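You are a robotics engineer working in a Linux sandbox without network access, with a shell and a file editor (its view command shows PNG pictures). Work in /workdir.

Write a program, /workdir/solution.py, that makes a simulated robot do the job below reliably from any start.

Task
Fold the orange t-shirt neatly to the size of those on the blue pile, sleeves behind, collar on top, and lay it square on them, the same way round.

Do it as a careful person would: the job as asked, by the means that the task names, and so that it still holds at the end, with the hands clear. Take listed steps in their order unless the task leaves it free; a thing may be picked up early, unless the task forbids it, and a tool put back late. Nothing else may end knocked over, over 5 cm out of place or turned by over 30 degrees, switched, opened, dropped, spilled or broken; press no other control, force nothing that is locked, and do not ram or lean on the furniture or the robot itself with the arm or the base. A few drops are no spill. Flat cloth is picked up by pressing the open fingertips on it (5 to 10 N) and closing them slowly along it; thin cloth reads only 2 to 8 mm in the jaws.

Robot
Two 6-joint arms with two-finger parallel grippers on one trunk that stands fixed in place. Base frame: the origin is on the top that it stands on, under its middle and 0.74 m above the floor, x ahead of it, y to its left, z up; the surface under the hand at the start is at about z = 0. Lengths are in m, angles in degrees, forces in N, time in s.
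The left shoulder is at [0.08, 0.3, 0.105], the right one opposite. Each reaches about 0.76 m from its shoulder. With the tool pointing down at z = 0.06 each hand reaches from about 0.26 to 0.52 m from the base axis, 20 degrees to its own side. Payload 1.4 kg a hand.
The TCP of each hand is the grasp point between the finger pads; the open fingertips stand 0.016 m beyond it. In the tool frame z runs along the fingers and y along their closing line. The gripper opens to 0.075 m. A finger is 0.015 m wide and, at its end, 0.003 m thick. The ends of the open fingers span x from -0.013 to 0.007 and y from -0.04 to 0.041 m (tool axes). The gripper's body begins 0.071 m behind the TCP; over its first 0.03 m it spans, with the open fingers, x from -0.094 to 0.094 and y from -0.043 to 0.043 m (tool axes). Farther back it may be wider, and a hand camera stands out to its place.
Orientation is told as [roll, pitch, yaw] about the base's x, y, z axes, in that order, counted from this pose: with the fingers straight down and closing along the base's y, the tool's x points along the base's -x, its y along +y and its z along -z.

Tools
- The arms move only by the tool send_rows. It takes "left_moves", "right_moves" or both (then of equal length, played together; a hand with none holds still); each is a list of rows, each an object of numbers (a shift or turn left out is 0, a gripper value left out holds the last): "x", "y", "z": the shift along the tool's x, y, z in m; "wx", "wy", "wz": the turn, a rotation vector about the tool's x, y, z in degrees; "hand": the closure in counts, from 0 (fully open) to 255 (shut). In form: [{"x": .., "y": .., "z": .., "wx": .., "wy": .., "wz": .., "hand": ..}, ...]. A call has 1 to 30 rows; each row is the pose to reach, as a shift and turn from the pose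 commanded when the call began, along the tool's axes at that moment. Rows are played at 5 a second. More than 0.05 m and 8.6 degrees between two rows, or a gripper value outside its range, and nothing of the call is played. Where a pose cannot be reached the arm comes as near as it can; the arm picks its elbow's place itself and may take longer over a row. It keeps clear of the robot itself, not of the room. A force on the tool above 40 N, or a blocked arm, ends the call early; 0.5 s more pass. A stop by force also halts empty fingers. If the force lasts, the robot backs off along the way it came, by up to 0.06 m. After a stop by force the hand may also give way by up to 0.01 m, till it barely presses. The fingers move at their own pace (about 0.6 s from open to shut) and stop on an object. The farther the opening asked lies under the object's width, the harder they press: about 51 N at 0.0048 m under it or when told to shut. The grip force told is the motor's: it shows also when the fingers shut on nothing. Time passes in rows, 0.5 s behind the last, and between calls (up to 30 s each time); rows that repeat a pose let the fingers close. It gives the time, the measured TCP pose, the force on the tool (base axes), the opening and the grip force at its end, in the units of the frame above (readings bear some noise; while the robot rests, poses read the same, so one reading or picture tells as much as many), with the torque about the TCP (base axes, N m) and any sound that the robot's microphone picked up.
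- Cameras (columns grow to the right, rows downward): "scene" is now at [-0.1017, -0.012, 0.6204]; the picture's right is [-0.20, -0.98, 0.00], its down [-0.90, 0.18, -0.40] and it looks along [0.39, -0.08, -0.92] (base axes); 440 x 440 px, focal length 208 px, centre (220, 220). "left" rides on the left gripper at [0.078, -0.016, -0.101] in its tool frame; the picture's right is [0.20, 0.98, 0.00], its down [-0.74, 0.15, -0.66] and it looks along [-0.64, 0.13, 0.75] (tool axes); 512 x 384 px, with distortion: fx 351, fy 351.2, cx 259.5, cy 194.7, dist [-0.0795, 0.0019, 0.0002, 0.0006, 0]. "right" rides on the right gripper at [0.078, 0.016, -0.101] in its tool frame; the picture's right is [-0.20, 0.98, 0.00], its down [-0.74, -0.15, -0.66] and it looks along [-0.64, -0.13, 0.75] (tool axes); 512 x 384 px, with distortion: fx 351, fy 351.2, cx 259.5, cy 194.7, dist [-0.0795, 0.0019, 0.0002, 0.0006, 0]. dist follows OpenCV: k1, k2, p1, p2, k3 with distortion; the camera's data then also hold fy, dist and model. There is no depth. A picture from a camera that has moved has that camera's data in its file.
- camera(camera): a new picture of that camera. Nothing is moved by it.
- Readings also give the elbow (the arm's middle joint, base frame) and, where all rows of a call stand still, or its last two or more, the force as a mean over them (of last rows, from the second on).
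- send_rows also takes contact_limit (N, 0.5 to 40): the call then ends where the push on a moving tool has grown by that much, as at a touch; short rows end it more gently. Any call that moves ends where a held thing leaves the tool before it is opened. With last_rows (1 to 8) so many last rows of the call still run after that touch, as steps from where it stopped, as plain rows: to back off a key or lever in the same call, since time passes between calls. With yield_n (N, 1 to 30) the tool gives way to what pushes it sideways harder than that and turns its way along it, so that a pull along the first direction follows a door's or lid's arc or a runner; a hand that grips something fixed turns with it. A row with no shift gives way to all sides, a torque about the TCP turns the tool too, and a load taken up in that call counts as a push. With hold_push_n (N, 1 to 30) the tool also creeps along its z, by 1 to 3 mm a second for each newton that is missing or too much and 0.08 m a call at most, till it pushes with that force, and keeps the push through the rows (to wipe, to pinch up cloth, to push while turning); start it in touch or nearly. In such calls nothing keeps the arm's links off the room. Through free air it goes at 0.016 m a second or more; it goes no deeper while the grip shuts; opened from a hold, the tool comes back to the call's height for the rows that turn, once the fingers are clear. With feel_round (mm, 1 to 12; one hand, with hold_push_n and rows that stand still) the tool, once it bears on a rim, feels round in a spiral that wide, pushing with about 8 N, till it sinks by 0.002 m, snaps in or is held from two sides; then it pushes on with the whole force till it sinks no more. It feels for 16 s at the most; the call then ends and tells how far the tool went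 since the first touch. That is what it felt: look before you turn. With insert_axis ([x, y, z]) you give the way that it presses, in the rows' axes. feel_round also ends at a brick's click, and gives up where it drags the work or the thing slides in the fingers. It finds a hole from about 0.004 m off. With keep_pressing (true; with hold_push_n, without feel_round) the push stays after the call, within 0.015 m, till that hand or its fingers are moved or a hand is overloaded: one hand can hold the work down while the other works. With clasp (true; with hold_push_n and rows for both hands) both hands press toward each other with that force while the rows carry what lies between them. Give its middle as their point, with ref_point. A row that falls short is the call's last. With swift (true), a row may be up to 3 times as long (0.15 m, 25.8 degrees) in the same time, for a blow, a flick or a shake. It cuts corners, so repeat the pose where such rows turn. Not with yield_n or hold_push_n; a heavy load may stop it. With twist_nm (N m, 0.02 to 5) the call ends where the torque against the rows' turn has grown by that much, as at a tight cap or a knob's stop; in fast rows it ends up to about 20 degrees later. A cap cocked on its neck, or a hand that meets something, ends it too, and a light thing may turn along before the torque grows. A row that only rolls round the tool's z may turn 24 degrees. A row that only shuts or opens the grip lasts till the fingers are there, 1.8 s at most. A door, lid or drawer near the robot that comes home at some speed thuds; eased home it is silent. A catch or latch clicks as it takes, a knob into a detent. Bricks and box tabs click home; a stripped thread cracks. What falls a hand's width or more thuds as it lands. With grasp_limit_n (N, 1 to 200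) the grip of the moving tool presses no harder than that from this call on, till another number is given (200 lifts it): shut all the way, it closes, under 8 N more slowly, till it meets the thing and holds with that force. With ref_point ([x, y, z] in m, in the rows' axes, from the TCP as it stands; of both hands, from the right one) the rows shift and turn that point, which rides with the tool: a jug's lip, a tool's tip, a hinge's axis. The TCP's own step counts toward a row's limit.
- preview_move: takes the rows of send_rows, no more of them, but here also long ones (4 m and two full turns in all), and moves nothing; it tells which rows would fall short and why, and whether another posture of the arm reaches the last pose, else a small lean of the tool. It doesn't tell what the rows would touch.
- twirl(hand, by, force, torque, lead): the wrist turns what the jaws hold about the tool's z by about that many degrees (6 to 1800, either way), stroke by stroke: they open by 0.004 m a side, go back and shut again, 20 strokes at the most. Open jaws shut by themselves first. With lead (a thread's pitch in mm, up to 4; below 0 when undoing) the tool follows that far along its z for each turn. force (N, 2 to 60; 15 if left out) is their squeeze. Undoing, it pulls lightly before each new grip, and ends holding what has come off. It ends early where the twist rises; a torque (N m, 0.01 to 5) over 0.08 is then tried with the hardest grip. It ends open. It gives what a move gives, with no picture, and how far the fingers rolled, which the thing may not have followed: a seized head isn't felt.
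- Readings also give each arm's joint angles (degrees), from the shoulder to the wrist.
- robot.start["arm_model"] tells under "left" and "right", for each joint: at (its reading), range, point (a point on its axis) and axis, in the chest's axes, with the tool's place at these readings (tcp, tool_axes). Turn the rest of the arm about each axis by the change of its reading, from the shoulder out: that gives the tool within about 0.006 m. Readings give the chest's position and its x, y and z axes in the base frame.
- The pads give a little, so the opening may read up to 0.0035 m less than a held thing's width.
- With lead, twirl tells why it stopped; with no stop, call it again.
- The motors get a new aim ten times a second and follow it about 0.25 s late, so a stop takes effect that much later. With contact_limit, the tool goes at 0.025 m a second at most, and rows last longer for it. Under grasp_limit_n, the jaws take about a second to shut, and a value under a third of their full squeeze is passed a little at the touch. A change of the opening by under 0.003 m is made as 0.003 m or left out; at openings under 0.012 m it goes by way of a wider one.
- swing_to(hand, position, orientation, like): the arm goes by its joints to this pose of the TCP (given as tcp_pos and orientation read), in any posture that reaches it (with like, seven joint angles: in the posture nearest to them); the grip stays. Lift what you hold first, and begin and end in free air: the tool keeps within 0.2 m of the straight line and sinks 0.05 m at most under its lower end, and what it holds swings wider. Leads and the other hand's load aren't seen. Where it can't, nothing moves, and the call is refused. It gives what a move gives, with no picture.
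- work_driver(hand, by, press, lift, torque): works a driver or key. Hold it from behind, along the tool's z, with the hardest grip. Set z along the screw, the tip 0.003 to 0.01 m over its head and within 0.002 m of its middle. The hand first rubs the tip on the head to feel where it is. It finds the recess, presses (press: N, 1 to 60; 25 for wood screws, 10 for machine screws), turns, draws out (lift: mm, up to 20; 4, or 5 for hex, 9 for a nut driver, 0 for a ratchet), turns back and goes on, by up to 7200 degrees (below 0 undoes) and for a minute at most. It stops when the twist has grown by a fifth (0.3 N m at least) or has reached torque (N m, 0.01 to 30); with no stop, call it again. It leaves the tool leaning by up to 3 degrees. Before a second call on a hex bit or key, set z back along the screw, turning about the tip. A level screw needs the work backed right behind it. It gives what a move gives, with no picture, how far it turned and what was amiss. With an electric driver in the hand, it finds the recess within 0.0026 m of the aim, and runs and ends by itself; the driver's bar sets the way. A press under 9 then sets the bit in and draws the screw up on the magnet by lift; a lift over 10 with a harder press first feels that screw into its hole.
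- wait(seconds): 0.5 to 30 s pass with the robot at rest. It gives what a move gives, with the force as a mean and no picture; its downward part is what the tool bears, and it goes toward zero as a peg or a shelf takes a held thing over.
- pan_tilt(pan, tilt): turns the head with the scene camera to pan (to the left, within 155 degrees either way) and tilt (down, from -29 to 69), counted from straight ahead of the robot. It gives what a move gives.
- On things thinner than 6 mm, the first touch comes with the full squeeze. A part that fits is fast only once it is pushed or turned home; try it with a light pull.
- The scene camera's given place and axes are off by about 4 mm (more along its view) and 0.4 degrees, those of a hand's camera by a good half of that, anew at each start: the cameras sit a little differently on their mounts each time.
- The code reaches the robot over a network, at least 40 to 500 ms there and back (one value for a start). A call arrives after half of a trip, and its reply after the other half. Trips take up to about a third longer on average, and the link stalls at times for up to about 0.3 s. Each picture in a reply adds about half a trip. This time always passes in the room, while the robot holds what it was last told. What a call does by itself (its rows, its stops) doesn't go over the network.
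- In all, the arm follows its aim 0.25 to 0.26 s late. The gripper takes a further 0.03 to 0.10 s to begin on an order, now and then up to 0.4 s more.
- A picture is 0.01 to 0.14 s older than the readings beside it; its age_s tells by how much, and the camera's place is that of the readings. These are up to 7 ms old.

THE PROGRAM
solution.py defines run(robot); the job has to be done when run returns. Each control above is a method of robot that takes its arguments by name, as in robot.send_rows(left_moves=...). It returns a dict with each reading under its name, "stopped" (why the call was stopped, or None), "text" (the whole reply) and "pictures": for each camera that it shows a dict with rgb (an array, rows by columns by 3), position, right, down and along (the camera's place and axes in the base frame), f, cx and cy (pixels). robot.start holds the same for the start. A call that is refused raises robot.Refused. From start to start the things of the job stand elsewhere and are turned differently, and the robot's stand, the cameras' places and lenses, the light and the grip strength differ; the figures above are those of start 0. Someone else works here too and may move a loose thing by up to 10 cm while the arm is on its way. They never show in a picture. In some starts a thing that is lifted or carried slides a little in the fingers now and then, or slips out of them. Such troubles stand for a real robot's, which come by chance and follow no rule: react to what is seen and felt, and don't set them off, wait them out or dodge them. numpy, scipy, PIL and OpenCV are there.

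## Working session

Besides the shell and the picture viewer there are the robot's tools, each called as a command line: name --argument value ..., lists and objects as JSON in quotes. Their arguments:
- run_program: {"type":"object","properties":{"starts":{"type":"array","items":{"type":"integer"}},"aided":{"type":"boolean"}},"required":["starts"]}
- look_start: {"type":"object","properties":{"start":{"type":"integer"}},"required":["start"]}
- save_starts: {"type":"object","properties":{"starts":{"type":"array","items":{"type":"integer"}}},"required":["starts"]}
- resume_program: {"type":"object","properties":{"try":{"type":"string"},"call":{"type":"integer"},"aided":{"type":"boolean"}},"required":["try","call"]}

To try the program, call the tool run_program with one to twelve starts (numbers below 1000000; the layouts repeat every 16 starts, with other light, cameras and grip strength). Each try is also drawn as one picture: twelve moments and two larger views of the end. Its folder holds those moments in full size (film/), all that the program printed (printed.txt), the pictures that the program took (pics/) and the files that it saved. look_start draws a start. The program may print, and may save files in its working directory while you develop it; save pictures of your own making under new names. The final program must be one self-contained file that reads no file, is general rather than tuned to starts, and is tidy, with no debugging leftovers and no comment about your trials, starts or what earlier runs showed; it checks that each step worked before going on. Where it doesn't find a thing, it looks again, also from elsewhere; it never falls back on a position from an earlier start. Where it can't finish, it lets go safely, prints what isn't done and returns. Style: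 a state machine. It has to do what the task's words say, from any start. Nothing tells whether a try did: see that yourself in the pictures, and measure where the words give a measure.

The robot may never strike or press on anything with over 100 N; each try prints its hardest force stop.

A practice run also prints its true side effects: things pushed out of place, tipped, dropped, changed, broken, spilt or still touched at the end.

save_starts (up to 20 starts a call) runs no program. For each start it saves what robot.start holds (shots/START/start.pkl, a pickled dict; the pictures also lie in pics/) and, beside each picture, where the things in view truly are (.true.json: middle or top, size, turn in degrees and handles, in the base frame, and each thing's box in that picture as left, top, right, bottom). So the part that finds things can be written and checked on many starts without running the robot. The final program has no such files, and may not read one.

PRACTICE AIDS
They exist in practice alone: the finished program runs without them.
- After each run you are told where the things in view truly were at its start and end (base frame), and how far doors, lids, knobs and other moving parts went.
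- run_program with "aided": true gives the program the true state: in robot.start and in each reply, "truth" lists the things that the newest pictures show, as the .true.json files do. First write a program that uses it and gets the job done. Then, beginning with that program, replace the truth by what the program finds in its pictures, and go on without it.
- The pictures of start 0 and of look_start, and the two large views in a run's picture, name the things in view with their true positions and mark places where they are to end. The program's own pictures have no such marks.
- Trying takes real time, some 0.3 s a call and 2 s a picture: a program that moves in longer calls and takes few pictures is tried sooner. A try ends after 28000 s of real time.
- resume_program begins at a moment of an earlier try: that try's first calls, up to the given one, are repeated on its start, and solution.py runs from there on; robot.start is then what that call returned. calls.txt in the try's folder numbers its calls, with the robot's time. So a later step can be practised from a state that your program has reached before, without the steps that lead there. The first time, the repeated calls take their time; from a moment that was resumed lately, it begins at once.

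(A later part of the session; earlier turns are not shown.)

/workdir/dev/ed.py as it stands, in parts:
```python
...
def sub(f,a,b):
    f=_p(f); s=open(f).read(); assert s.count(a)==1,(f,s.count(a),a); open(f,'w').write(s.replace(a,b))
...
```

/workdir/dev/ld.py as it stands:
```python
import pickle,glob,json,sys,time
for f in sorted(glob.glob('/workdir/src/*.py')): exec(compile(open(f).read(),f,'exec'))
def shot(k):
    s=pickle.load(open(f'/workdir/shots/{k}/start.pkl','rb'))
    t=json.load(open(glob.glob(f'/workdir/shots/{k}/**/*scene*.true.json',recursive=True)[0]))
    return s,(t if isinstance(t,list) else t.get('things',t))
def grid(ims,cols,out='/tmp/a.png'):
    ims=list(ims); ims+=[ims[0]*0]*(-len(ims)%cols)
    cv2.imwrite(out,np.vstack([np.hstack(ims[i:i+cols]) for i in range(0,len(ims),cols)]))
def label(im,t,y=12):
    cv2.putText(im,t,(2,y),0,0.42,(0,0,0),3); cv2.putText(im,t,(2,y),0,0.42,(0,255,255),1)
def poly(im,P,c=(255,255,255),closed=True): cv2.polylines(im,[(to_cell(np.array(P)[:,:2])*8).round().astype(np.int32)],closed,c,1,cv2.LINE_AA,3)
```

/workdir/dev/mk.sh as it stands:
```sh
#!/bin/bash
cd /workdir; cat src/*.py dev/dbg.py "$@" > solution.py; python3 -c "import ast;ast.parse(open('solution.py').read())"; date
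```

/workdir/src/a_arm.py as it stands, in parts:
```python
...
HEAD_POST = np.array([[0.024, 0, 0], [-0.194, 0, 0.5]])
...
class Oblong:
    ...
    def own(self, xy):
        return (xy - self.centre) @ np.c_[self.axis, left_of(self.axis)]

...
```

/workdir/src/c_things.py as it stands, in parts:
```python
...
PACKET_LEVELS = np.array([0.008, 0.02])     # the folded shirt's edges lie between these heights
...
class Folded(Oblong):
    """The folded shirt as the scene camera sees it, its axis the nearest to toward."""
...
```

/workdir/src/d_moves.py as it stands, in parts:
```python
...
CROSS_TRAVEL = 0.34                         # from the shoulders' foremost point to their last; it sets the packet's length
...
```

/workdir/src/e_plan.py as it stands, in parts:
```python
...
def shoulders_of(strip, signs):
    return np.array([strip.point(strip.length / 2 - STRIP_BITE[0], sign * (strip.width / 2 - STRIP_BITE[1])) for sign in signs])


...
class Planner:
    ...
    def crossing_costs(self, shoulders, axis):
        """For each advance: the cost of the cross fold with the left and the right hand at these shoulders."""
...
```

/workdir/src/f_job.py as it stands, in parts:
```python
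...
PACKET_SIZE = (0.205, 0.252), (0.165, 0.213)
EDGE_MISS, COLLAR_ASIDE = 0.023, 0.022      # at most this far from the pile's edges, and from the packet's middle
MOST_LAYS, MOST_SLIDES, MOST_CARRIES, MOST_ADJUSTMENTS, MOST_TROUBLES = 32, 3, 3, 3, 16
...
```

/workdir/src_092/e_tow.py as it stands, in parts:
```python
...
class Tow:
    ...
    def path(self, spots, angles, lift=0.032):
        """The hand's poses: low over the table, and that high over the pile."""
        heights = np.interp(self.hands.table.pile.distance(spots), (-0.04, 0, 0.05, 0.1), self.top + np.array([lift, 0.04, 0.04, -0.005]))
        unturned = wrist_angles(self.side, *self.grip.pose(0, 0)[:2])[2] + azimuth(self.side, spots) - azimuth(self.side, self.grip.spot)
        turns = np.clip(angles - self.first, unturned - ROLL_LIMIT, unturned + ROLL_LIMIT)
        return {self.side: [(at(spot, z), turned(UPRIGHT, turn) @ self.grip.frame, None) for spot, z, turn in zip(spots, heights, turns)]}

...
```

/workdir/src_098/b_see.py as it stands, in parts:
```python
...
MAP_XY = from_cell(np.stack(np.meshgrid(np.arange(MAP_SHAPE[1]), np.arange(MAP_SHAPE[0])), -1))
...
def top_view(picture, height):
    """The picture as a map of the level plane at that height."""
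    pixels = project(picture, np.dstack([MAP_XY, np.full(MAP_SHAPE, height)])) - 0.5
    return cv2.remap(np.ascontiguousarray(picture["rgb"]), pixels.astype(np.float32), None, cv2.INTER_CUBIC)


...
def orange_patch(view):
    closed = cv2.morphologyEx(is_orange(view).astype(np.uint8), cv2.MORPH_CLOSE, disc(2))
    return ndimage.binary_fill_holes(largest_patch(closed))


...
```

```bash
cd /workdir; cat src/e_plan.py src/e_tocarry.py
```

```text
# ---------------------------------------------------------------- where to take the shirt and where to lay it

BARRED = 20.0
SHOULDER_HOLD, HEM_HOLD, SLEEVE_HOLD = np.array([[0.12, 0.06], [0.14, 0.405], [0.223, 0.112]])
HANDLES = np.array([SHOULDER_HOLD, SHOULDER_HOLD * [-1, 1], HEM_HOLD * [-1, 1], HEM_HOLD, SLEEVE_HOLD, SLEEVE_HOLD * [-1, 1]])
SHOULDERS, HEMS, SLEEVES = (0, 1), (2, 3), (4, 5)
TOP_HOLDS, HEM_HOLDS, SIDE_HOLDS = [(0, 1), (1, 0), (4, 5), (5, 4)], [(2, 3), (3, 2)], [(0, 3), (3, 0), (1, 2), (2, 1)]
HOLDS = TOP_HOLDS + HEM_HOLDS + SIDE_HOLDS                              # the left hand's handle, then the right one's
FOLD_HOLD = np.array([[0.094, 0.05], HEM_HOLD])                         # the shoulder on the first fold's line, and the hem
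SLEEVE_END, HEM_CORNER = np.array([0.245, 0.113]), np.array([0.16, 0.413])
STRIP_WIDTH = 0.168
STRIP_BITE = np.array([0.045, 0.021])                                   # from the strip's end and side to a shoulder's grip
SHOULDER_SIGNS = (-1, 1), (1, -1)                                       # the strip's sides that the two hands may take
ADVANCES = np.arange(-0.02, 0.26, 0.03)                                 # how far the shoulders may be drawn forward
SHIRT_SPOTS = np.vstack([SHIRT_RIM[::4], SHIRT_MIDDLE + 0.55 * (SHIRT_RIM[::8] - SHIRT_MIDDLE)])
ROBOT_FEET = [Oblong((0.06, y), (0, 1), 0.21, 0.1) for y in (0.3, -0.3)] + [Oblong((0.01, 0), (0, 1), 0.1, 0.1)]


class Lay:
    """Where the hands end when they lay cloth down; it then lies beyond them, toward slant. May hold arrays."""

    def __init__(self, middle, slant):
        self.middle, self.slant = middle, slant

    def __getitem__(self, index):
        return Lay(self.middle[index], self.slant[index])

    def place(self, spots):
        """From (to the left along the hands' line, out from it) to the table."""
        out = direction(self.slant)[..., None, :]
        return self.middle[..., None, :] + spots[:, :1] * left_of(out) + spots[:, 1:] * out

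    def ends(self, span):
        return dict(zip(SIDES, self.place(np.array([[span / 2, 0], [-span / 2, 0]]))))

    def way(self, hold, uv):
        """Where a direction on the shirt will point when it is laid down from this hold."""
        return unit(np.subtract(*self.place(as_held(hold, np.array([uv, [0, 0]]))[0])))


def as_held(hold, uv):
    """Points of the shirt in a lay's terms when it is held at these two points; and whether it then lies face up."""
    middle, line = hold.mean(0), unit(hold[0] - hold[1])
    sense = np.sign(left_of(line) @ (SHIRT_MIDDLE - middle))
    return (uv - middle) @ np.c_[line, sense * left_of(line)], sense > 0


def hanging_depth(hold):
    return as_held(hold, SHIRT_OUTLINE)[0][:, 1].max()


def loose_depth(span):
    """How far down cloth may hang that is held at two unknown points this far apart."""
    return np.clip(0.59 - 0.55 * span, 0.32, 0.43)


def shoulders_of(strip, signs):
    return np.array([strip.point(strip.length / 2 - STRIP_BITE[0], sign * (strip.width / 2 - STRIP_BITE[1])) for sign in signs])


def shoulder_grips(strip, signs):
    return {side: Grip(spot, -direction(heading(strip.axis) + sign * np.radians(18)), opening=0.042, slack=18)
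            for side, sign, spot in zip(SIDES, signs, shoulders_of(strip, signs))}


class Planner:
    """Knows what each place on the table costs, and the cheapest way from any hold on the shirt to its first fold."""

    def __init__(self, hands):
        table = hands.table
        self.hands, self.table, self.pile = hands, table, table.pile
        self.inside = table.inside(MAP_XY)
        self.clear = np.minimum.reduce([thing.distance(MAP_XY) for thing in ROBOT_FEET + [table.pile]])
        self.reach, self.pinching, self.landing = {}, {}, {}
        for side in SIDES:
            self.reach[side], some_way = self._reach(side)
            awkward = BARRED * (self.clear < 0.03) + 10 * np.maximum(0, 0.06 - self.clear) + 40 * np.maximum(0, 0.1 - MAP_XY[..., 0])
            awkward += 25 * np.maximum(0, 0.25 - np.linalg.norm(MAP_XY - ARM_BASE[other(side)], axis=-1))
            self.pinching[side] = self.reach[side] + awkward + BARRED * (self.inside < 0) + 20 * np.maximum(0, 0.04 - self.inside)
            self.landing[side] = some_way + awkward + 40 * np.maximum(0, 0.02 - self.inside)
        self.lying = 25 * np.clip(1 - self.clear / 0.025, 0, 1) + 4 * np.clip(-self.inside / 0.05 + 0.2, 0, 3)
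        x, y, slant = np.meshgrid(np.arange(0.12, 0.42, 0.015), np.arange(-0.3, 0.31, 0.015),
                                  np.radians(np.arange(-70, 71, 7)))
        self.lays = Lay(np.c_[x.ravel(), y.ravel()], slant.ravel())
        self.collar_hand = "left" if table.pile.centre[1] > 0 else "right"
        self.first_side = SIGN[self.collar_hand]
        self.fold_hold = self.by_hand(FOLD_HOLD * [self.first_side, 1])
        self.fold_lay, self.usual_lay = self._fold_lay(), self.loose_lay(0.34)[0]
        self.to_go, self.best_lay = self._routes()

    def by_hand(self, shoulder_and_hem):
        """The two in the order left hand, right hand."""
        return shoulder_and_hem[::self.first_side]

    def _reach(self, side):
        """Costs by how far the tool has to lean to get down at each place: turned any way, and turned as suits it best."""
        stride = 10
        angles = np.radians(np.stack(np.meshgrid((0, -90, 90), np.arange(-130, -39, 9), (-25, 0, 25),
                                                 indexing="ij"), -1)[..., [1, 2, 0]].reshape(3, -1, 3))
        spots = at(MAP_XY[stride // 2::stride, stride // 2::stride], 0.0)
        near = np.linalg.norm(spots[..., :2] - ARM_BASE[side], axis=-1) < 0.7
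        tips, angles = np.broadcast_arrays(spots[near][:, None, None], angles)
        frames = wrist_frame(side, tips, angles)
        lean = np.where(self.table.usable(side, tips, frames), np.arccos(-frames[..., 2, 2].clip(-1, 1)), 9).min(-1)
        costs = np.full((2, *near.shape), BARRED)
        costs[:, near] = np.minimum(BARRED, [0.8 * (lean[:, 0] ** 2 + lean[:, 1:].min(-1) ** 2), 1.6 * lean.min(-1) ** 2])
        costs += 10 * np.maximum(0, np.linalg.norm(spots[..., :2] - ARM_BASE[side], axis=-1) - 0.5)
        return [cv2.resize(layer, MAP_SHAPE[::-1]) for layer in costs]

    def pair_cost(self, left, right):
        slant = heading(-left_of(left - right))
        return (sample(self.pinching["left"], left) + sample(self.pinching["right"], right)
                + 0.2 * slant ** 2 + BARRED * (np.abs(slant) > np.radians(100)))

    def lay_costs(self, span, depth, spots):
        """For each lay: the hands' reach at both ends of their way, and the room that the cloth finds."""
        costs = sample(self.lying, self.lays.place(spots)).mean(-1) + 0.15 * self.lays.slant ** 2
        for side, sign in SIGN.items():
            end, top = np.moveaxis(self.lays.place(np.array([[sign * span / 2, 0], [sign * span / 2, depth + SWING_OUT]])), 1, 0)
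            stretch = np.hypot(np.linalg.norm(top - ARM_BASE[side], axis=-1) - SHOULDER[0], depth + HANG_CLEAR - SHOULDER[1])
            costs += 0.7 * sample(self.landing[side], end) + 30 * np.maximum(0, stretch - 0.715)
            costs += 60 * np.maximum(0, sign * top[:, 1] + 0.07 - self.table.room[side])
            costs += 30 * np.maximum(0, 0.27 - np.linalg.norm(top - ARM_BASE[side], axis=-1))
        return costs

    def _hold_costs(self, hold):
        spots = as_held(hold, SHIRT_SPOTS)[0]
        spots[:, 1] = np.abs(spots[:, 1])
        return self.lay_costs(np.linalg.norm(hold[0] - hold[1]), hanging_depth(hold), spots)

    def _placed(self, hold, uv):
        return np.moveaxis(self.lays.place(as_held(hold, uv)[0]), 1, 0)

    def loose_lay(self, span):
        """The lay for cloth of unknown shape, with its far corners on the table and in reach, and the span for it."""
        options = []
        for used in np.linspace(span, min(span, 0.34), 5):
            spots = np.array([[along * min(used, 0.55 - 0.7 * out), out] for along in np.linspace(-0.54, 0.54, 7) for out in (0, 0.1, 0.2, 0.3)])
            far = self.lays.place(spots[3::4])
            costs = np.minimum(*(sample(self.reach[side], far) for side in SIDES)).clip(0, 2).mean(-1)
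            costs += self.lay_costs(used, loose_depth(span), spots) + 12 * (span - used)
            costs += 0.7 * np.minimum(3, self.pair_cost(*np.moveaxis(self.lays.place(np.array([[used / 2, 0], [-used / 2, 0]])), 1, 0)))
            options.append((costs.min(), self.lays[costs.argmin()], used))
        return min(options, key=lambda option: option[0])[1:]

    def _fold_lay(self):
        """The first fold's lay leaves the other side in reach, and the shoulders in reach of both hands."""
        hold, second = self.fold_hold, np.array([SLEEVE_END, HEM_CORNER]) * [-self.first_side, 1]
        costs = self._hold_costs(hold)
        for side, spot in zip(SIDES, self._placed(hold, self.by_hand(second))):
            costs += 1.5 * sample(self.reach[side], spot) + 60 * np.maximum(0, 0.025 - sample(self.inside, spot))
        rim = self._placed(hold, SHIRT_OUTLINE[SHIRT_OUTLINE[:, 0] * self.first_side < 0.14])
        costs += 70 * np.maximum(0, 0.045 - self.pile.distance(rim).min(0))
        middle, neck = self._placed(hold, np.array([[0, SHIRT_LENGTH / 2], [0, 0]]))
        strips = Oblong(middle, neck - middle, SHIRT_LENGTH, STRIP_WIDTH + 0.008)
        costs += np.min([self.crossing_costs(shoulders_of(strips, signs), strips.axis) for signs in SHOULDER_SIGNS], (0, 1))
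        return self.lays[min(costs.argsort()[:600:3], key=lambda k: costs[k] + np.mean([
            self._crowding(strips.moved(middle[k] + shift, strips.axis[k])) for shift in (0.015 * strips.axis[k], [-0.015, 0])]))]

    def _crowding(self, strip):
        """The cost of the two hands' frames at the strip's shoulders."""
        signs = min(SHOULDER_SIGNS, key=lambda signs: self.pair_cost(*shoulders_of(strip, signs)))
        try:
            goals = dict(zip(SIDES, shoulders_of(strip, signs) - 0.15 * strip.axis))
            return choose_frames(self.hands, shoulder_grips(strip, signs), goals, -CROSS_ROLL * np.array(signs))
        except Trouble:
            return 6.0

    def crossing_costs(self, shoulders, axis):
        """For each advance: the cost of the cross fold with the left and the right hand at these shoulders."""
        costs = []
        for advance in ADVANCES:
            goals = shoulders + (advance - CROSS_TRAVEL) * axis
            corners = np.concatenate([goals - 0.04 * axis, goals + 0.18 * axis])
            costs.append(self.pair_cost(*shoulders) + 2 * advance
                         + sum(sample(self.landing[side], goal) + 25 * np.maximum(0, 0.19 - np.linalg.norm(goal - ARM_BASE[side], axis=-1))
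                               for side, goal in zip(SIDES, goals))
                         + 40 * np.maximum(0, 0.06 - self.pile.distance(corners).min(0))
                         + 40 * np.maximum(0, 0.05 - np.minimum(sample(self.clear, corners), sample(self.inside, corners)).min(0)))
        return np.array(costs)

    def _routes(self):
        """For each hold: the cost of getting from it to the first fold, and the lay that leads there."""
        own, onward, folding = [], [], []
        for hold in HOLDS:
            points = HANDLES[list(hold)]
            own.append(1 + self._hold_costs(points))
            handles = self._placed(points, HANDLES)
            onward.append([self.pair_cost(handles[left], handles[right]) + BARRED * (hold in TOP_HOLDS and (left, right) not in HEM_HOLDS)
                           for left, right in HOLDS])
            ready = as_held(points, points)[1] and hold not in TOP_HOLDS and (self.first_side < 0) not in hold
            folding.append(2 * self.pair_cost(*self._placed(points, self.fold_hold)) + (0 if ready else np.inf))
        to_go = np.full(len(HOLDS), np.inf)
        for _ in range(4):
            totals = np.array(own) + np.minimum(folding, (np.array(onward) + to_go[:, None]).min(1))
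            to_go = totals.min(1)
        return dict(zip(HOLDS, to_go)), {hold: self.lays[k] for hold, k in zip(HOLDS, totals.argmin(1))}


def choose_crossing(hands, planner, strip):
    """The best cross fold that the arms can do: grips, each hand's foremost and last point, its roll, its last frame."""
    options = [(cost + 1.5 * (1 - share), signs, advance, share) for signs in SHOULDER_SIGNS for share in (1, 0.5, 0)
               for cost, advance in zip(planner.crossing_costs(shoulders_of(strip, signs), strip.axis), ADVANCES)]
    for _, signs, advance, share in sorted(options, key=lambda option: option[0])[:18]:
        grips, rolls = shoulder_grips(strip, signs), -share * CROSS_ROLL * np.array(signs)
        ends = shoulders_of(strip, signs)[:, None] + np.outer([advance, advance - CROSS_TRAVEL], strip.axis)
        try:
            choose_frames(hands, grips, dict(zip(SIDES, ends[:, 1])), rolls)
            paths = cross_paths(grips, ends, rolls, None)
            rows = hands.plan({side: [grips[side].pose(0, z) for z in (0.12, 0.01)] + paths[side] for side in SIDES})
        except Trouble:
            hands.robot.note("no way %.1f %.2f" % (_, advance), share, sys.exception())  # DBG
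            continue
        frames = {side: rows[side][-1][1] for side in SIDES}
        if hands.can_follow(trial_paths(ends[:, 1], frames, -strip.axis)):
            hands.robot.note("crossing cost %.1f advance %.2f room %.3f" % (_, advance, room_between(*(arm_balls(s, *g.pose(0, 0.01)[:2]) for s, g in grips.items()))), signs, "tilts", [int(np.degrees(np.arccos(-f[2, 2]))) for f in [g.frame for g in grips.values()] + list(frames.values())], "rolls", [int(np.degrees(nearest_turn(heading(frames[s][:, 1]) - heading(grips[s].frame[:, 1]), 0))) for s in SIDES], "q6", [int(np.degrees(solve_arm(s, *r[k][:2])[0][5])) for k in (-len(rows["left"]) // 2 - 2, -1) for s, r in rows.items()])  # DBG
            return grips, ends, rolls, frames
    raise Trouble("the hands cannot fold the strip where it lies")


# ---------------------------------------------------------------- carrying the folded shirt onto the pile

CARRY_BITE = np.array([0.036, 0.026])       # from the packet's closed end and its side to a grip
# The hands' height, how far the collar then trails behind them, and how far before their places they come into line.
# The lower they stay, the better the packet's flaps stay shut; only the highest take it over the pile's top.
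CARRIES = np.array([[0.15, 0.11, 0.172], [0.17, 0.08, 0.172], [0.19, 0.055, 0.172], [0.245, 0.02, 0.2], [0.245, 0.02, 0.17]])
LIFT = np.array([[0.05, 0.007, 0], [0.11, 0.022, 10], [0.15, 0.047, 20], [0.19, 0.085, 25], [0.245, 0.12, 25]])     # height, way back, lean
LANDING = np.array([[0.103, 0.127, 22], [0.088, 0.09, 22], [0.063, 0.052, 20], [0.038, 0.026, 15], [0.014, 0.003, 10]])
HOP = np.array([[0.05, 0.015, 15], [0.1, 0.04, 20], [0.05, 0.021, 15], [0.014, 0.003, 10]])
TAUT = 0.014
POSTS = np.array([[0.06, 0.3], [0.06, -0.3], [0.01, 0]])


def closed_corners(packet, goal):
    """Where the hands hold the packet; each takes the corner that suits its reach at the goal."""
    def spots(body, way):
        return {side: body.point(body.length / 2 - CARRY_BITE[0], way * sign * (body.width / 2 - CARRY_BITE[1])) for side, sign in SIGN.items()}

    return spots(packet, min((1, -1), key=lambda way: max(np.linalg.norm(spot - ARM_BASE[side]) for side, spot in spots(goal, way).items())))


def between(start, end, count):
    """The bodies on the way from one to the other, along a new first axis."""
    t = np.linspace(0, 1, count).reshape(-1, *[1] * max(start.axis.ndim, end.axis.ndim))
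    turn = nearest_turn(heading(end.axis) - heading(start.axis), 0)
    return start.moved(start.centre + t * (end.centre - start.centre), direction(heading(start.axis) + t[..., 0] * turn))


def hand_line(spots, axis, back):
    """The line between the two hands as a body with no length, drawn back from these spots."""
    line = spots["left"] - spots["right"]
    ahead = -left_of(line) * np.sign((-left_of(line) * axis).sum(-1, keepdims=True))
    return Oblong((spots["left"] + spots["right"]) / 2 - back * axis, ahead, 0.0, np.linalg.norm(line, axis=-1).mean())


def carrying_costs(planner, places, goal, height, trail, entry):
    """For each place of the packet: the cost of taking it up there and bringing it into line with the pile."""
    spots = closed_corners(places, goal)
    lines = between(hand_line(spots, places.axis, np.interp(height, *LIFT.T[:2])),
                    hand_line(closed_corners(goal, goal), goal.axis, entry), 8)
    hanging = np.array([lines.point(-back * trail, across) for back in (0.3, 0.8) for across in (-0.09, -0.03, 0.03, 0.09)])
    steps = np.diff(lines.point(-trail, 0), axis=0)
    costs = 1.5 * np.linalg.norm(steps, axis=-1).sum(0) + 25 * (height - CARRIES[0, 0]) + 10 * max(0, 0.22 - trail - entry)
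    if height < CARRIES[-1, 0]:
        costs += 15 * np.maximum(0, -(steps * lines.axis[1:]).sum(-1)).sum(0)
        costs += 60 * np.maximum(0, 0.005 - planner.pile.distance(hanging)).max((0, 1))
    costs += 60 * np.maximum(0, 0.05 - np.linalg.norm(hanging[..., None, :] - POSTS, axis=-1)).max((0, 1, 3))
    costs += 0.4 * nearest_turn(heading(places.axis) - heading(goal.axis), 0) ** 2
    return costs + planner.pair_cost(spots["left"], spots["right"])


def sliding_costs(planner, packet, places):
    """For each hand and place: the cost of sliding the packet there."""
    ways = between(packet, places, 6)
    rim = np.array([ways.point(*spot)[1:] for spot in packet.own(points_along(packet.corners(), 0.04))])
    costs = 1 + 2 * np.linalg.norm(places.centre - packet.centre, axis=-1) + 0.3 * nearest_turn(heading(places.axis) - heading(packet.axis), 0) ** 2
    costs += 60 * np.maximum(0, 0.025 - sample(planner.clear, rim)).max((0, 1)) + 40 * np.maximum(0, 0.015 - sample(planner.inside, rim)).max((0, 1))
    return {side: costs + 0.5 * sample(planner.pinching[side], ways.centre).max(0) for side in SIDES}


class Carry:
    """Both hands hold the corners of the packet's closed end up, so that the collar end trails behind them."""

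    def __init__(self, hands, packet, goal, height, entry):
        self.hands, self.packet, self.goal, self.height, self.entry = hands, packet, goal, height, entry
        self.spots = closed_corners(packet, goal)
        self.signs = {side: np.sign(packet.own(spot)[1]) for side, spot in self.spots.items()}
        self.grips = {side: Grip(spot, -direction(heading(packet.axis) + self.signs[side] * np.radians(25)),
                                 opening=0.055, slack=30, thick=True)
                      for side, spot in self.spots.items()}
        self.ends = closed_corners(goal, goal)
        choose_frames(hands, self.grips, self.ends, nearest_turn(heading(goal.axis) - heading(packet.axis), 0))
        hands.plan({side: [self.grips[side].pose(0, z) for z in (0.12, 0.01)] + path
                    for side, path in self._paths(self._way()).items()})

    def _line(self, back):
        return hand_line({side: grip.spot for side, grip in self.grips.items()}, self.packet.axis, back)

    def _on_pile(self, rows):
        return [(hand_line(self.ends, self.goal.axis, back), self.hands.table.pile_top + z, lean) for z, back, lean in rows]

    def _way(self):
        lift = np.vstack([LIFT[LIFT[:, 0] < self.height], resampled(LIFT, LIFT[:, 0], [self.height])])
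        stations = [(self._line(back), z, lean) for z, back, lean in lift]
        last, lean = hand_line(self.ends, self.goal.axis, self.entry), lift[-1, 2]
        way = between(stations[-1][0], last, 6)
        stations += [(last.moved(centre, axis), self.height, lean) for centre, axis in zip(way.centre[1:], way.axis[1:])]
        return stations + [(last, 0.18, lean)] * int(self.height == CARRIES[-1, 0]) + self._on_pile(LANDING)

    def _paths(self, stations):
        """A station gives the hands' line, its height, and how far the fingertips lean toward the collar."""
        first = heading(self._line(0).axis)
        return {side: [(at(line.point(0, self.signs[side] * (line.width / 2 + TAUT)), z),
                        turned(at(left_of(line.axis), 0), np.radians(lean)) @ turned(UPRIGHT, heading(line.axis) - first) @ grip.frame, None)
                       for line, z, lean in stations] for side, grip in self.grips.items()}

    def _go(self, stations):
        self.hands.follow(self._paths(stations), step=0.035)
        if not all(map(self.hands.holds, SIDES)):
            raise Trouble("the shirt slipped out of the fingers")

    def bring(self):
        """Up, across into line with the pile, and down over its edge, which keeps the cloth in tension."""
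        self.ends = {side: end + self.grips[side].spot - self.spots[side] for side, end in self.ends.items()}
        self._go(self._way())

    def adjust(self, seen):
        """Takes most of the packet's weight and lays it down again, moved from where it is seen toward the goal."""
        turn = np.clip(0.7 * nearest_turn(heading(self.goal.axis) - heading(seen.axis), 0), -0.1, 0.1)
        wanted = seen.moved(self.goal.point(max(self.goal.own(seen.centre)[0], 0), 0), direction(heading(seen.axis) + turn))
        ends = self.ends
        for share in (1, 0.6, 0.3):
            self.ends = {side: end + share * (wanted.point(*seen.own(end)) - end) for side, end in ends.items()}
            if self.hands.can_follow(self._paths(self._on_pile(HOP))):
                self._go(self._on_pile(HOP))
                return True
        return False


class Slide:
    """One hand presses on the packet's middle and takes it along over the table."""

    def __init__(self, hands, side, packet, place):
        self.hands, self.side, self.place = hands, side, place
        self.turn = 1.1 * nearest_turn(heading(place.axis) - heading(packet.axis), 0)
        self.grip = Grip(packet.centre, packet.axis, opening=0.07, border=False)
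        choose_frames(hands, {side: self.grip}, {side: place.centre}, self.turn)
        hands.plan({side: [self.grip.pose(0.07, z) for z in (0.12, 0.01)] + brushing(self.grip, place.centre, self.turn, 0.0)})


def choose_carry(hands, planner, packet, goal, may_slide):
    """A carry from where the packet lies, or else a slide to a place that suits a carry better."""
    x, y, turn = (values.ravel() for values in np.meshgrid(
        np.arange(0.12, 0.56, 0.02), np.arange(-0.36, 0.37, 0.02), np.radians(np.arange(-100, 101, 10))))
    places = packet.moved(np.vstack([packet.centre, np.c_[x, y]]), np.vstack([packet.axis, direction(heading(goal.axis) + turn)]))
    sliding = sliding_costs(planner, packet, places)
    costs = np.array([carrying_costs(planner, places, goal, *how) for how in CARRIES])
    carrying = costs.copy()  # DBG
    costs[:, 1:] += np.minimum(*sliding.values())[1:] + (0 if may_slide else np.inf)
    for _ in range(min(30, np.isfinite(costs).sum())):
        how, k = np.unravel_index(costs.argmin(), costs.shape)
        place, side = packet.moved(places.centre[k], places.axis[k]), min(SIDES, key=lambda side: sliding[side][k])
        try:
            carry = Carry(hands, place, goal, *CARRIES[how, ::2])
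            hands.robot.note("CARRY", k and side, place.centre.round(3), np.degrees(heading(place.axis)).round(), "z", CARRIES[how], "cost %.1f (carry %.1f, as is %.1f)" % (costs[how, k], carrying[how, k], carrying[:, 0].min()), "tilts", [int(np.degrees(np.arccos(-f[2, 2]))) for f in [g.frame for g in carry.grips.values()]], "tries", _)  # DBG
            return Slide(hands, side, packet, place) if k else carry
        except Trouble as trouble:
            hands.robot.note("no carry", k and side, place.centre.round(3), np.degrees(heading(place.axis)).round(), CARRIES[how], trouble)  # DBG
            near = (np.linalg.norm(places.centre - place.centre, axis=1) < 0.035) & (places.axis @ place.axis > 0.96)
            costs[how] += np.where(near, np.inf, 0.1)
    raise Trouble("the hands cannot carry the shirt to the pile")
```

```bash
cd /workdir; cat dev/ed.py; cat > /tmp/ed3.py <<'E'
exec(open('/workdir/dev/ed.py').read())
sub('f_job',"EDGE_MISS, COLLAR_ASIDE = 0.023, 0.022 ","EDGE_MISS, COLLAR_ASIDE = 0.023, 0.025 ")
sub('e_plan',"""        costs += np.min([self.crossing_costs(""","""        costs += 40 * np.maximum(0, POST_MARGIN - np.linalg.norm(shoulders_of(strips, (1, -1)) - HEAD_POST[0, :2], axis=-1).min(0))
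        costs += np.min([self.crossing_costs(""")
sub('e_plan',"""ADVANCES = np""","""POST_MARGIN = 0.155                                                     # between the head's post and those grips
ADVANCES = np""")
E
python3 /tmp/ed3.py; cat dev/t_route.py; time python3 dev/dry.py 4:4 14:5 1:4 8:5 11:4 12:5 13:4 0:4
```

```text
import glob
def _p(f): return '/workdir/'+f if '.' in f else glob.glob('/workdir/src/'+f+'*.py')[0]
def sub(f,a,b):
    f=_p(f); s=open(f).read(); assert s.count(a)==1,(f,s.count(a),a); open(f,'w').write(s.replace(a,b))
def cut(f,a,b,new):
    """replace from the start of a up to (not including) b"""
    f=_p(f); s=open(f).read(); i=s.index(a); j=s.index(b,i) if b else len(s); open(f,'w').write(s[:i]+new+s[j:])
# planned routes from a hem hold, face up and face down, in all layouts
import sys,os; sys.path.insert(0,'/workdir/dev')
from fake import Fake
exec(open('/workdir/dev/t_two.py').read().split('A=np.radians')[0]); exec(open('/workdir/dev/dbg.py').read())
def planner(k):
    s,T=setup(k); d=f'/tmp/fk_start{k}_c'; os.makedirs(d,exist_ok=True); os.chdir(d)
    r=Spy(Fake(k)); H=Hands(r,T); park(H); f=f'/tmp/planner{k}.pkl'
    if os.path.exists(f) and not os.environ.get('NEW'): P=pickle.load(open(f,'rb')); P.hands=H
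    else: P=Planner(H); P.hands=None; pickle.dump(P,open(f,'wb')); P.hands=H
    return P,T
def one(k):
    P,T=planner(k); ims=[]; out='%2d far %.2f L %.2f '%(k,T.far,T.edge['left'])
    for hold in HEM_HOLDS:
        im=np.full(MAP_SHAPE+(3,),60,np.uint8); poly(im,[[0,T.edge['left']],[T.far,T.edge['left']],[T.far,-T.edge['right']],[0,-T.edge['right']]],(120,120,120))
        for o in ROBOT_FEET: poly(im,o.corners(),(200,200,200))
        poly(im,T.pile.corners(),(255,100,0)); out+=' | %.1f:'%P.to_go[hold]
        for col in ((0,140,255),(0,255,0),(255,0,255),(255,255,255)):
            pts=HANDLES[list(hold)]; lay=P.best_lay[hold]; pl=lambda uv:lay.place(as_held(pts,uv)[0]); poly(im,pl(SHIRT_OUTLINE),col); Hs=pl(HANDLES)
            ready=as_held(pts,pts)[1] and (P.first_side<0) not in hold; c={h:P.pair_cost(Hs[h[0]],Hs[h[1]]) for h in HOLDS}; nxt=min(c,key=lambda h:c[h]+P.to_go[h])
            if ready and 2*P.pair_cost(*pl(P.fold_hold))<c[nxt]+P.to_go[nxt]: out+=' fold(%.1f)'%P.pair_cost(*pl(P.fold_hold)); poly(im,pl(P.fold_hold),col,False); break
            out+=' %d%d(%.1f,in %.3f)'%(*nxt,c[nxt],T.inside(Hs[list(nxt)]).min()); poly(im,Hs[list(nxt)],col,False); hold=nxt
        im=cv2.resize(im[40:410,60:540],None,fx=0.45,fy=0.45,interpolation=cv2.INTER_AREA); label(im,str(k)); ims.append(im)
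    print(out,flush=True); return np.hstack(ims)
if __name__=='__main__':
    import multiprocessing as mp
    with mp.Pool(2) as p: grid(p.map(one,[int(a) for a in sys.argv[1:]] or range(16),1),4)
4:4 clock 115 cpu 30 spre fold second strip crossed packet packet packet | finish | crossing cost 0.6 advance 0.19 room 0.031 (-1, 1) tilts [25, 10, 36, 10] rolls [67, -74] q6 [-18, 30, -113, 60] CARRY left [0.38 0.06] 161.0 z [0.15 0.11 0.172] cost 2.0 (carry 0.5, as is 2.0) tilts [8, 35] tries 0 CARRY 0 [0.38 0.06] 161.0 z [0.15 0.11 0.172] cost 0.5 (carry 0.5, as is 0.5) tilts [11, 31] tries 0
14:5 clock 156 cpu 33 spre turn03 turn12 fold second strip crossed packet packet packet | finish | crossing cost 0.6 advance 0.19 room 0.031 (-1, 1) tilts [25, 10, 36, 10] rolls [67, -74] q6 [-18, 30, -113, 60] CARRY left [0.4 0.02] 165.0 z [0.15 0.11 0.172] cost 2.0 (carry 0.5, as is 2.7) tilts [8, 7] tries 0 CARRY 0 [0.4 0.019] 165.0 z [0.15 0.11 0.172] cost 0.5 (carry 0.5, as is 0.5) tilts [8, 7] tries 0
8:5 clock 154 cpu 26 spre turn21 turn30 fold second strip crossed packet packet packet | finish | crossing cost 2.8 advance 0.16 room 0.034 (-1, 1) tilts [16, 7, 25, 37] rolls [74, -78] q6 [113, 20, 80, 102] CARRY left [0.3 0.18] -22.0 z [0.245 0.02 0.17 ] cost 5.1 (carry 3.5, as is 5.6) tilts [35, 7] tries 2 CARRY 0 [0.3 0.18] -21.0 z [0.245 0.02 0.17 ] cost 3.5 (carry 3.5, as is 3.2) tilts [35, 7] tries 1
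1:4 clock 131 cpu 29 spre turn30 fold second strip crossed packet packet packet | finish | crossing cost 0.8 advance 0.25 room 0.033 (-1, 1) tilts [20, 19, 20, 16] rolls [72, -67] q6 [-30, 32, -59, 113] CARRY left [0.26 0.14] -29.0 z [0.15 0.11 0.172] cost 2.5 (carry 0.6, as is 22.8) tilts [19, 17] tries 0 CARRY 0 [0.26 0.14] -29.0 z [0.15 0.11 0.172] cost 0.6 (carry 0.6, as is 0.6) tilts [19, 17] tries 0
11:4 clock 163 cpu 28 spre turn54 turn23 turn12 fold second strip crossed packet packet | finish | crossing cost 0.7 advance 0.13 room 0.034 (-1, 1) tilts [7, 16, 7, 16] rolls [75, -73] q6 [-18, -113, -105, -62] CARRY 0 [ 0.277 -0.033] 111.0 z [0.15 0.11 0.172] cost 1.3 (carry 1.3, as is 1.3) tilts [20, 8] tries 0
12:5 clock 164 cpu 33 spre turn32 turn03 turn12 fold second strip crossed packet packet | finish | crossing cost 0.6 advance 0.13 room 0.030 (-1, 1) tilts [20, 21, 31, 21] rolls [72, -72] q6 [4, 56, -113, 88] CARRY 0 [ 0.292 -0.048] 111.0 z [0.15 0.11 0.172] cost 1.5 (carry 1.5, as is 1.5) tilts [20, 8] tries 0
13:4 clock 133 cpu 31 spre turn30 fold second strip crossed packet packet packet | finish | crossing cost 0.8 advance 0.19 room 0.031 (-1, 1) tilts [5, 21, 5, 20] rolls [74, -51] q6 [-33, 40, -71, 113] CARRY left [0.24 0.06] -22.0 z [0.245 0.02 0.2 ] cost 4.9 (carry 3.3, as is 25.6) tilts [7, 35] tries 0 CARRY 0 [0.24 0.06] -21.0 z [0.245 0.02 0.2 ] cost 3.2 (carry 3.2, as is 3.2) tilts [8, 35] tries 0
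0:4 clock 136 cpu 37 spre turn12 fold second strip crossed packet packet packet | finish | crossing cost 0.8 advance 0.19 room 0.032 (-1, 1) tilts [25, 10, 36, 10] rolls [64, -74] q6 [-29, 30, -113, 54] CARRY left [0.5 0.06] 160.0 z [0.15 0.11 0.172] cost 2.7 (carry 0.9, as is 4.3) tilts [19, 17] tries 1 CARRY 0 [0.5 0.059] 161.0 z [0.15 0.11 0.172] cost 0.8 (carry 0.8, as is 0.8) tilts [19, 17] tries 0
real	2m11.984s
user	3m52.747s
sys	0m15.848s
```

```bash
cd /workdir; cat dev/e8.py; echo ------; cat dev/e10.py; echo -----; cat dev/t_sleeve.py; echo ----; cat dev/cx.py; sed -n 70,80p runs/098_start94/calls.txt; grep -n "STRIP\|CROSSED\|PACKET\|STATE fold" runs/098_start94/log.txt | head -20
```

```text
TIME_CAP=1e9
def peek(hands,side,target,dist=0.3,elev=45,shoot=True):
    az=azimuth(side,target); look=at(np.cos(np.radians(elev))*direction(az),-np.sin(np.radians(elev)))
    tip,frame=wrist_pose(side,np.array(target)-(dist-0.14)*look+[0,0,0.04],np.radians(-elev-35))
    hands.follow({side:[(tip,frame,FULL_OPENING)]},0.12,swift=True)
    if shoot: hands.picture(side)
def run(robot):
    robot=Spy(robot); job=Job(robot); job.down=direction(np.radians(DOWN))
    try:
        state=getattr(job,FIRST)
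        while state not in (job.assess,job.finish):
            robot.note('STATE',state.__name__); last=state; state=state()
            if last==job.inspect: true_pose(robot)
            if last==job.inspect and job.tows: break
        if PEEK: peek(job.hands,'left',at(job.packet.centre,0.05),0.3,30)
    except Exception as e:
        robot.note('EXC',traceback.format_exc()); print('EXC',e)
def peek(hands,side,target,dist=0.3,elev=45,shoot=True):
    g=np.stack(np.meshgrid(np.arange(0.2,0.55,0.04),SIGN[side]*np.arange(0,0.45,0.04),np.arange(0.08,0.36,0.04),np.radians(np.arange(-100,10,12)),np.radians([-50,-25,0,25,50]),np.radians([-60,-30,0,30,60])),-1).reshape(-1,6)
    tips=g[:,:3]; F=wrist_frame(side,tips,g[:,3:]); cam=tips+F@np.array([0.078,-0.016*SIGN[side],-0.117]); d=np.asarray(target)-cam; r=np.linalg.norm(d,axis=1)
    ax=F@unit([-0.45,0.1*SIGN[side],0.88]); cost=6*np.arccos((unit(d)*ax).sum(1))**2+30*(r-dist)**2+3*(np.arcsin(-d[:,2]/r)-np.radians(elev))**2+0.1*g[:,5]**2+100*(np.linalg.norm(tips-target,axis=1)<0.2)
    for k in cost.argsort()[:300]:
        path={side:[(tips[k],F[k],FULL_OPENING)]}
        if hands.table.usable(side,tips[k],F[k]) and hands.can_follow(path):
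            hands.follow(path,0.12,swift=True); break
    if shoot: hands.picture(side)
------
def run(robot):
    robot=Spy(robot); job=Job(robot); job.down=direction(np.radians(DOWN))
    try:
        state=getattr(job,FIRST)
        while state not in (job.assess,job.finish):
            robot.note('STATE',state.__name__); last=state; state=state()
            if last==job.inspect: true_pose(robot)
            if last==job.inspect and job.carries>=NC: break
        robot.note('NEXT',state.__name__)
        if PEEK: peek(job.hands,'left',at(job.packet.centre,0.05),0.36,40)
    except Exception as e:
        robot.note('EXC',traceback.format_exc()); print('EXC',e)
-----
# sleeve ends through the folds: (toward the first-fold side, from the neck) in mm
exec(open('/workdir/dev/ld.py').read()); import re,os
for d in sorted(sum([glob.glob(f'/workdir/runs/{r}_*') for r in sys.argv[1].split(',')],[])):
    st=int(d.split('start')[1]); fs=1 if st%16 in(0,4,11,12,14) else -1; out=''
    for f in sorted(glob.glob(d+'/t*.jpg')):
        b=os.path.basename(f)
        if not re.search('second|strip|packet',b): continue
        c=pickle.load(open(d+'/cam%s.pkl'%b[1:4],'rb')); t=[x for x in c['truth'] if 'orange' in x['name']][0]; oc=np.array(t['own_corners'])[:,:2]; nk=np.array(t['neck'][:2])
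        if 'second' in b:
            dn=unit(oc[:2].mean(0)-nk); first=2+np.argmin(np.abs((oc[2:]-nk)@left_of(dn))); out=''; continue
        fl=0.042*(t['own_corners'][0][2]>0.03 and t['neck'][2]>0.038)
        m=orange_patch(top_view(c['pic'],fl+0.014)); pk=Folded(c['pic'],fl+PACKET_LEVELS,MAP_XY[m].mean(0)-nk)
        o=pk.own(oc[[first,5-first]]); o=np.c_[o[:,1]*fs*(-1 if 'strip' in b else 1),o[:,0]+pk.length/2]
        if 'strip' in b and out: continue
        out+=' | %s%s w%.0f 1st %4.0f %3.0f 2nd %4.0f %3.0f'%(b[5:7],'*' if fl else '',1000*pk.width,*(1000*o.ravel()))
        last=out
        if fl or b==os.path.basename(sorted(glob.glob(d+'/t*packet*.jpg') or [''])[-1]): print(st,'L' if fs>0 else 'R',out); out=' '
----
# cx.py RUN pattern size [starts]: packets turned collar down, from the scene pictures
exec(open('/workdir/dev/ld.py').read()); import re,os
run,pat,S=sys.argv[1],sys.argv[2],int(sys.argv[3]); ims=[]
ds=[d for r in run.split(',') for d in sorted(glob.glob(f'/workdir/runs/{r}_*'),key=lambda d:int(d.split('start')[1])) if len(sys.argv)<5 or d.split('start')[1] in sys.argv[4:]]
for d in ds:
    for f in sorted(glob.glob(d+'/t*.jpg')):
        b=os.path.basename(f)
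        if not re.search(pat,b): continue
        c=pickle.load(open(d+'/cam%s.pkl'%b[1:4],'rb')); p=c['pic']; t=[x for x in c['truth'] or [] if 'orange' in x['name']]
        z=0.056 if t and t[0]['neck'][2]>0.038 and t[0]['own_corners'][0][2]>0.03 else 0.014
        m=orange_patch(top_view(p,z)); ctr=MAP_XY[m].mean(0)
        if t: oc=np.array(t[0]['own_corners'])[:,:2]; nk=np.array(t[0]['neck'])[:2]
        ax=enclosing_oblong(MAP_XY[m][::3],(nk-ctr if 'strip' in b else oc[:2].mean(0)-ctr) if t else [-1,0]).axis
        if 'strip' in b: ctr=ctr+0.09*ax
        g=np.linspace(-0.14,0.14,S); XY=ctr+g[:,None,None]*ax+g[None,:,None]*left_of(ax)
        px=project(p,np.dstack([XY,np.full((S,S),z)]))-0.5; im=cv2.remap(np.ascontiguousarray(p['rgb'][...,::-1]),px.astype(np.float32),None,cv2.INTER_LANCZOS4)
        im=np.clip(im*(215/np.percentile(im[...,2],80)),0,255).astype(np.uint8)
        if t:
            for q,col in zip(list(oc)+[nk],[(0,255,0)]*2+[(255,255,0)]*2+[(255,0,255)]): cv2.circle(im,tuple(int(v) for v in (np.array([left_of(ax),ax])@(q-ctr)+0.14)/0.28*S),2,col,-1)
        label(im,'s%s %s'%(d.split('start')[1],b[1:-4])+(' nz%.0f top%.0f'%(1000*t[0]['neck'][2],1000*t[0]['top_z']) if t else '')); ims.append(im)
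grid(ims,min(len(ims),1780//S))
70 132.4 s send_rows
71 135.0 s send_rows
72 139.0 s send_rows
73 141.4 s send_rows
74 143.7 s send_rows
75 143.9 s camera
76 147.7 s send_rows
77 147.9 s camera
78 148.3 s camera
79 149.3 s send_rows
80 151.1 s send_rows
100:#50 t101 STATE fold_first_side
123:#63 t124 STATE fold_second_side
139:#73 t141 STATE fold_across
142:#75 t144 STRIP [ 0.282 -0.138] 120.0 0.426 x 0.179 fill 0.99 over 0.014
166:#90 t172 CROSSED 0.215 x 0.183 fill 0.95 over 0.009
169:#91 t172 PACKET 0.215 x 0.183 fill 0.95 over 0.009 print True miss 0.492 off [0.039 0.345] turn -62
180:#96 t186 PACKET 0.219 x 0.183 fill 0.94 over 0.007 print True miss 0.298 off [-0.109  0.251] turn -20
206:#109 t213 PACKET 0.212 x 0.206 fill 0.97 over 0.015 print True miss 0.027 off [-0.001  0.011] turn -4
361:#185 t368 STATE fold_first_side
394:#203 t396 STATE fold_second_side
410:#213 t413 STATE fold_across
413:#215 t416 STRIP [ 0.307 -0.118] 120.0 0.416 x 0.184 fill 0.99 over 0.011
437:#230 t448 CROSSED 0.227 x 0.197 fill 0.98 over 0.013
440:#231 t448 PACKET 0.227 x 0.197 fill 0.98 over 0.013 print True miss 0.508 off [0.056 0.32 ] turn -79
451:#236 t462 PACKET 0.229 x 0.192 fill 0.98 over 0.016 print True miss 0.321 off [-0.1    0.261] turn -26
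482:#252 t495 PACKET 0.220 x 0.239 fill 0.92 over 0.017 print True miss 0.059 off [-0.002  0.024] turn -5
```

```bash
cd /workdir; cat > /tmp/p.py <<'E'
DOWN=-60; FIRST='fold_across'; PEEK=False; NC=0
CROSS_ARC = ((CROSS_TRAVEL, 0.13, 0), (0.21, 0.175, 0), (0.105, 0.15, 0.15), (0.03, 0.08, 1), (0, 0.032, 1))
E
dev/mk.sh dev/e8.py dev/e10.py /tmp/p.py; python3 dev/t_sleeve.py 096,098
```

```text
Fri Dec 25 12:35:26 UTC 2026
64 L  | st w177 1st  -34  88 2nd   41 137 | pa w185 1st  -26  60 2nd    1 108 | pa w184 1st  -22  60 2nd    5 109
66 R  | st w180 1st  -41 135 2nd   37 101 | pa w190 1st  -29 103 2nd   29  49
67 R  | st w189 1st  -32 100 2nd    3 105 | pa w203 1st    8 109 2nd   -2  94 | pa w204 1st   15 121 2nd    2 107 | pa* w210 1st   25 108 2nd    0  96
67 R   | pa* w223 1st   42  76 2nd  -54  51
68 L  | st w177 1st  -49 106 2nd   37  93 | pa w189 1st  -37  84 2nd  -51  62
70 R  | st w187 1st  -27 108 2nd   19  91 | pa w195 1st  -14 108 2nd    1  88 | pa w195 1st   -9 113 2nd    5  93 | pa* w203 1st    6 108 2nd   13  97
73 R  | st w182 1st  -46 117 2nd   21  94 | pa w193 1st   52 118 2nd   22  85 | pa w192 1st   54 126 2nd   24  97 | pa* w201 1st   62 113 2nd   17  84
74 R  | st w187 1st  -26 117 2nd   22  93 | pa w198 1st   35  96 2nd   10  92
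77 R  | st w160 1st  -45 110 2nd   11  97 | pa w174 1st  -20 159 2nd  -19  77
79 R  | st w190 1st  -27 119 2nd   24 110 | pa w207 1st   -5 108 2nd   10 100 | pa w206 1st  -13 111 2nd    5 105 | pa* w210 1st  -16  96 2nd    1 107
84 L  | st w173 1st  -25 115 2nd   59  94 | pa w185 1st   61  59 2nd  -90 162 | pa* w198 1st   79  51 2nd  -92 165
84 L   | pa w281 1st  101  33 2nd  -97 192
85 R  | st w178 1st  -51 122 2nd    4 136 | pa w201 1st   59 122 2nd  -43  94 | pa w197 1st   56 136 2nd  -46 109 | pa* w202 1st   61 143 2nd  -50 108
88 R  | st w182 1st  -27  98 2nd   29  89 | pa w200 1st   28  97 2nd  -20 169
89 R  | st w170 1st  -42 130 2nd   26 114 | pa w183 1st   35 138 2nd  -69 122 | pa w181 1st   34 137 2nd  -69 120 | pa* w187 1st   25 141 2nd  -71 109
90 R  | st w180 1st  -35 118 2nd   24  76 | pa w189 1st   37 105 2nd  -71  67 | pa w190 1st   43 106 2nd  -65  69 | pa* w202 1st   44 111 2nd  -76  64
94 L  | st w173 1st  -46  89 2nd   41  94 | pa w183 1st   44  39 2nd -102 148 | pa w183 1st   43  39 2nd -102 152 | pa* w206 1st   68  21 2nd -110 150
94 L  | st w177 1st  -40  98 2nd   37  99 | pa w197 1st   11  85 2nd  -97  92 | pa w192 1st    7  87 2nd  -97  98 | pa* w239 1st   81  86 2nd -129  57
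```

resume_program --try "098_start94" --call 75 --aided true

```text
start 94: the program ran to its end; ended at 201 s after 21 calls; force stops 0; side effects: none; picture: runs/099_start94/film.png
truly, at the start (base frame, m): orange t-shirt middle [0.212, -0.058, 0.028], its own corners (two of the hem, then the upper outer ends) [[0.147, -0.048, 0.002], [0.186, -0.131, 0.002], [0.22, -0.154, 0.001], [0.158, 0.018, 0.001]], the middle of its top edge [0.313, -0.066, 0.002], 20% lying open; folded blue t-shirt middle [0.263, 0.251, 0.031], turned -84.0 degrees; folded blue t-shirt middle [0.275, 0.26, 0.01], turned -86.0 degrees
truly, at the end (base frame, m): orange t-shirt middle [0.261, -0.087, 0.015], its own corners (two of the hem, then the upper outer ends) [[0.324, -0.121, 0.01], [0.28, -0.122, 0.011], [0.311, -0.125, 0.025], [0.324, -0.098, 0.012]], the middle of its top edge [0.333, -0.172, 0.002], 28% lying open; folded blue t-shirt middle [0.263, 0.251, 0.031], turned -84.0 degrees; folded blue t-shirt middle [0.275, 0.26, 0.01], turned -86.0 degrees
```

```bash
cd /workdir; cat > dev/sl.py <<'E'
# sl.py RUNS: sleeve ends at strip and packets of resumed runs
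exec(open('/workdir/dev/ld.py').read()); import re,os
for d in sorted(sum([glob.glob(f'/workdir/runs/{r}_*') for r in sys.argv[1].split(',')],[])):
    out=''
    for f in sorted(glob.glob(d+'/t*.jpg')):
        b=os.path.basename(f)
        if not re.search('strip|packet',b): continue
        c=pickle.load(open(d+'/cam%s.pkl'%b[1:4],'rb')); t=[x for x in c['truth'] if 'orange' in x['name']][0]; oc=np.array(t['own_corners'])[:,:2]; nk=np.array(t['neck'][:2])
        fl=0.042*(t['own_corners'][0][2]>0.03 and t['neck'][2]>0.038)
        m=orange_patch(top_view(c['pic'],fl+0.014)); pk=Folded(c['pic'],fl+PACKET_LEVELS,MAP_XY[m].mean(0)-nk)
        o=pk.own(oc[[2,3]]); o=np.c_[o[:,1]*(-1 if 'strip' in b else 1),o[:,0]+pk.length/2]
        out+=' | %s%s %.0fx%.0f a %4.0f %3.0f b %4.0f %3.0f'%(b[5:7],'*' if fl else '',1000*pk.length,1000*pk.width,*(1000*o.ravel()))
    print(os.path.basename(d),out)
E
python3 dev/sl.py 099; grep -v "^  " runs/099_start94/log.txt | cut -c1-200; python3 dev/cx.py 098,099 'strip|crossed' 280 94
```

```text
099_start94  | st 417x172 a  -47  89 b   40  94 | pa 221x178 a  -26  62 b  -50  79
#0 t0 STATE fold_across
#5 t148 pile [0.259 0.25 ] 6.0 0.23346632730696343 0.19057093734994113 0.7 {'left': np.float64(0.46599999999999997), 'right': np.float64(0.40800000000000003)} {'left': np.float64(0.576), 'right': np.f
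#5 t148 STRIP [ 0.282 -0.138] 120.0 0.426 x 0.179 fill 0.99 over 0.015
#5 t148 crossing cost 0.6 advance 0.16 room 0.037 (-1, 1) tilts [30, 6, 41, 6] rolls [59, -74] q6 [-34, 32, -113, 53]
#7 t175 shift left [ 0.002 -0.002] fit 0.98 lag [-0.0008 -0.0012 -0.0002] tilt 41
#8 t175 shift right [0.002 0.   ] fit 0.99 lag [-0.0011  0.0001 -0.0014] tilt 6
#12 t180 shift left [0.    0.006] fit 0.97 lag [ 0.001   0.0001 -0.0006] tilt 30
#13 t180 shift right [-0.01   0.006] fit 0.97 lag [ 0.0001 -0.0012 -0.0026] tilt 6
#14 t183 touch {'left': ([0.0057, 0.0055, -0.0154], 6.4), 'right': ([-0.0004, -0.0012, -0.0131], 9.9)}
#15 t187 held {'left': 0.0026, 'right': 0.0029}
#18 t198 STATE smooth
#20 t200 CROSSED 0.220 x 0.178 fill 0.97 over 0.011
#20 t200 STATE inspect
#21 t200 PACKET 0.221 x 0.177 fill 0.97 over 0.011 print True miss 0.505 off [0.03  0.345] turn -66
#21 t200 COLLAR 0.001
#21 t200 CARRY left [0.4  0.02] 166.0 z [0.15  0.11  0.172] cost 2.1 (carry 0.5, as is 3.5) tilts [10, 16] tries 0
#21 t200 TRUE mid [0.034 0.343] turn -65 size 0.207 x 0.163 neck [-0.025  0.428] top 0.049 pile [0.263, 0.251] -84.0
#21 t200 NEXT slide
```

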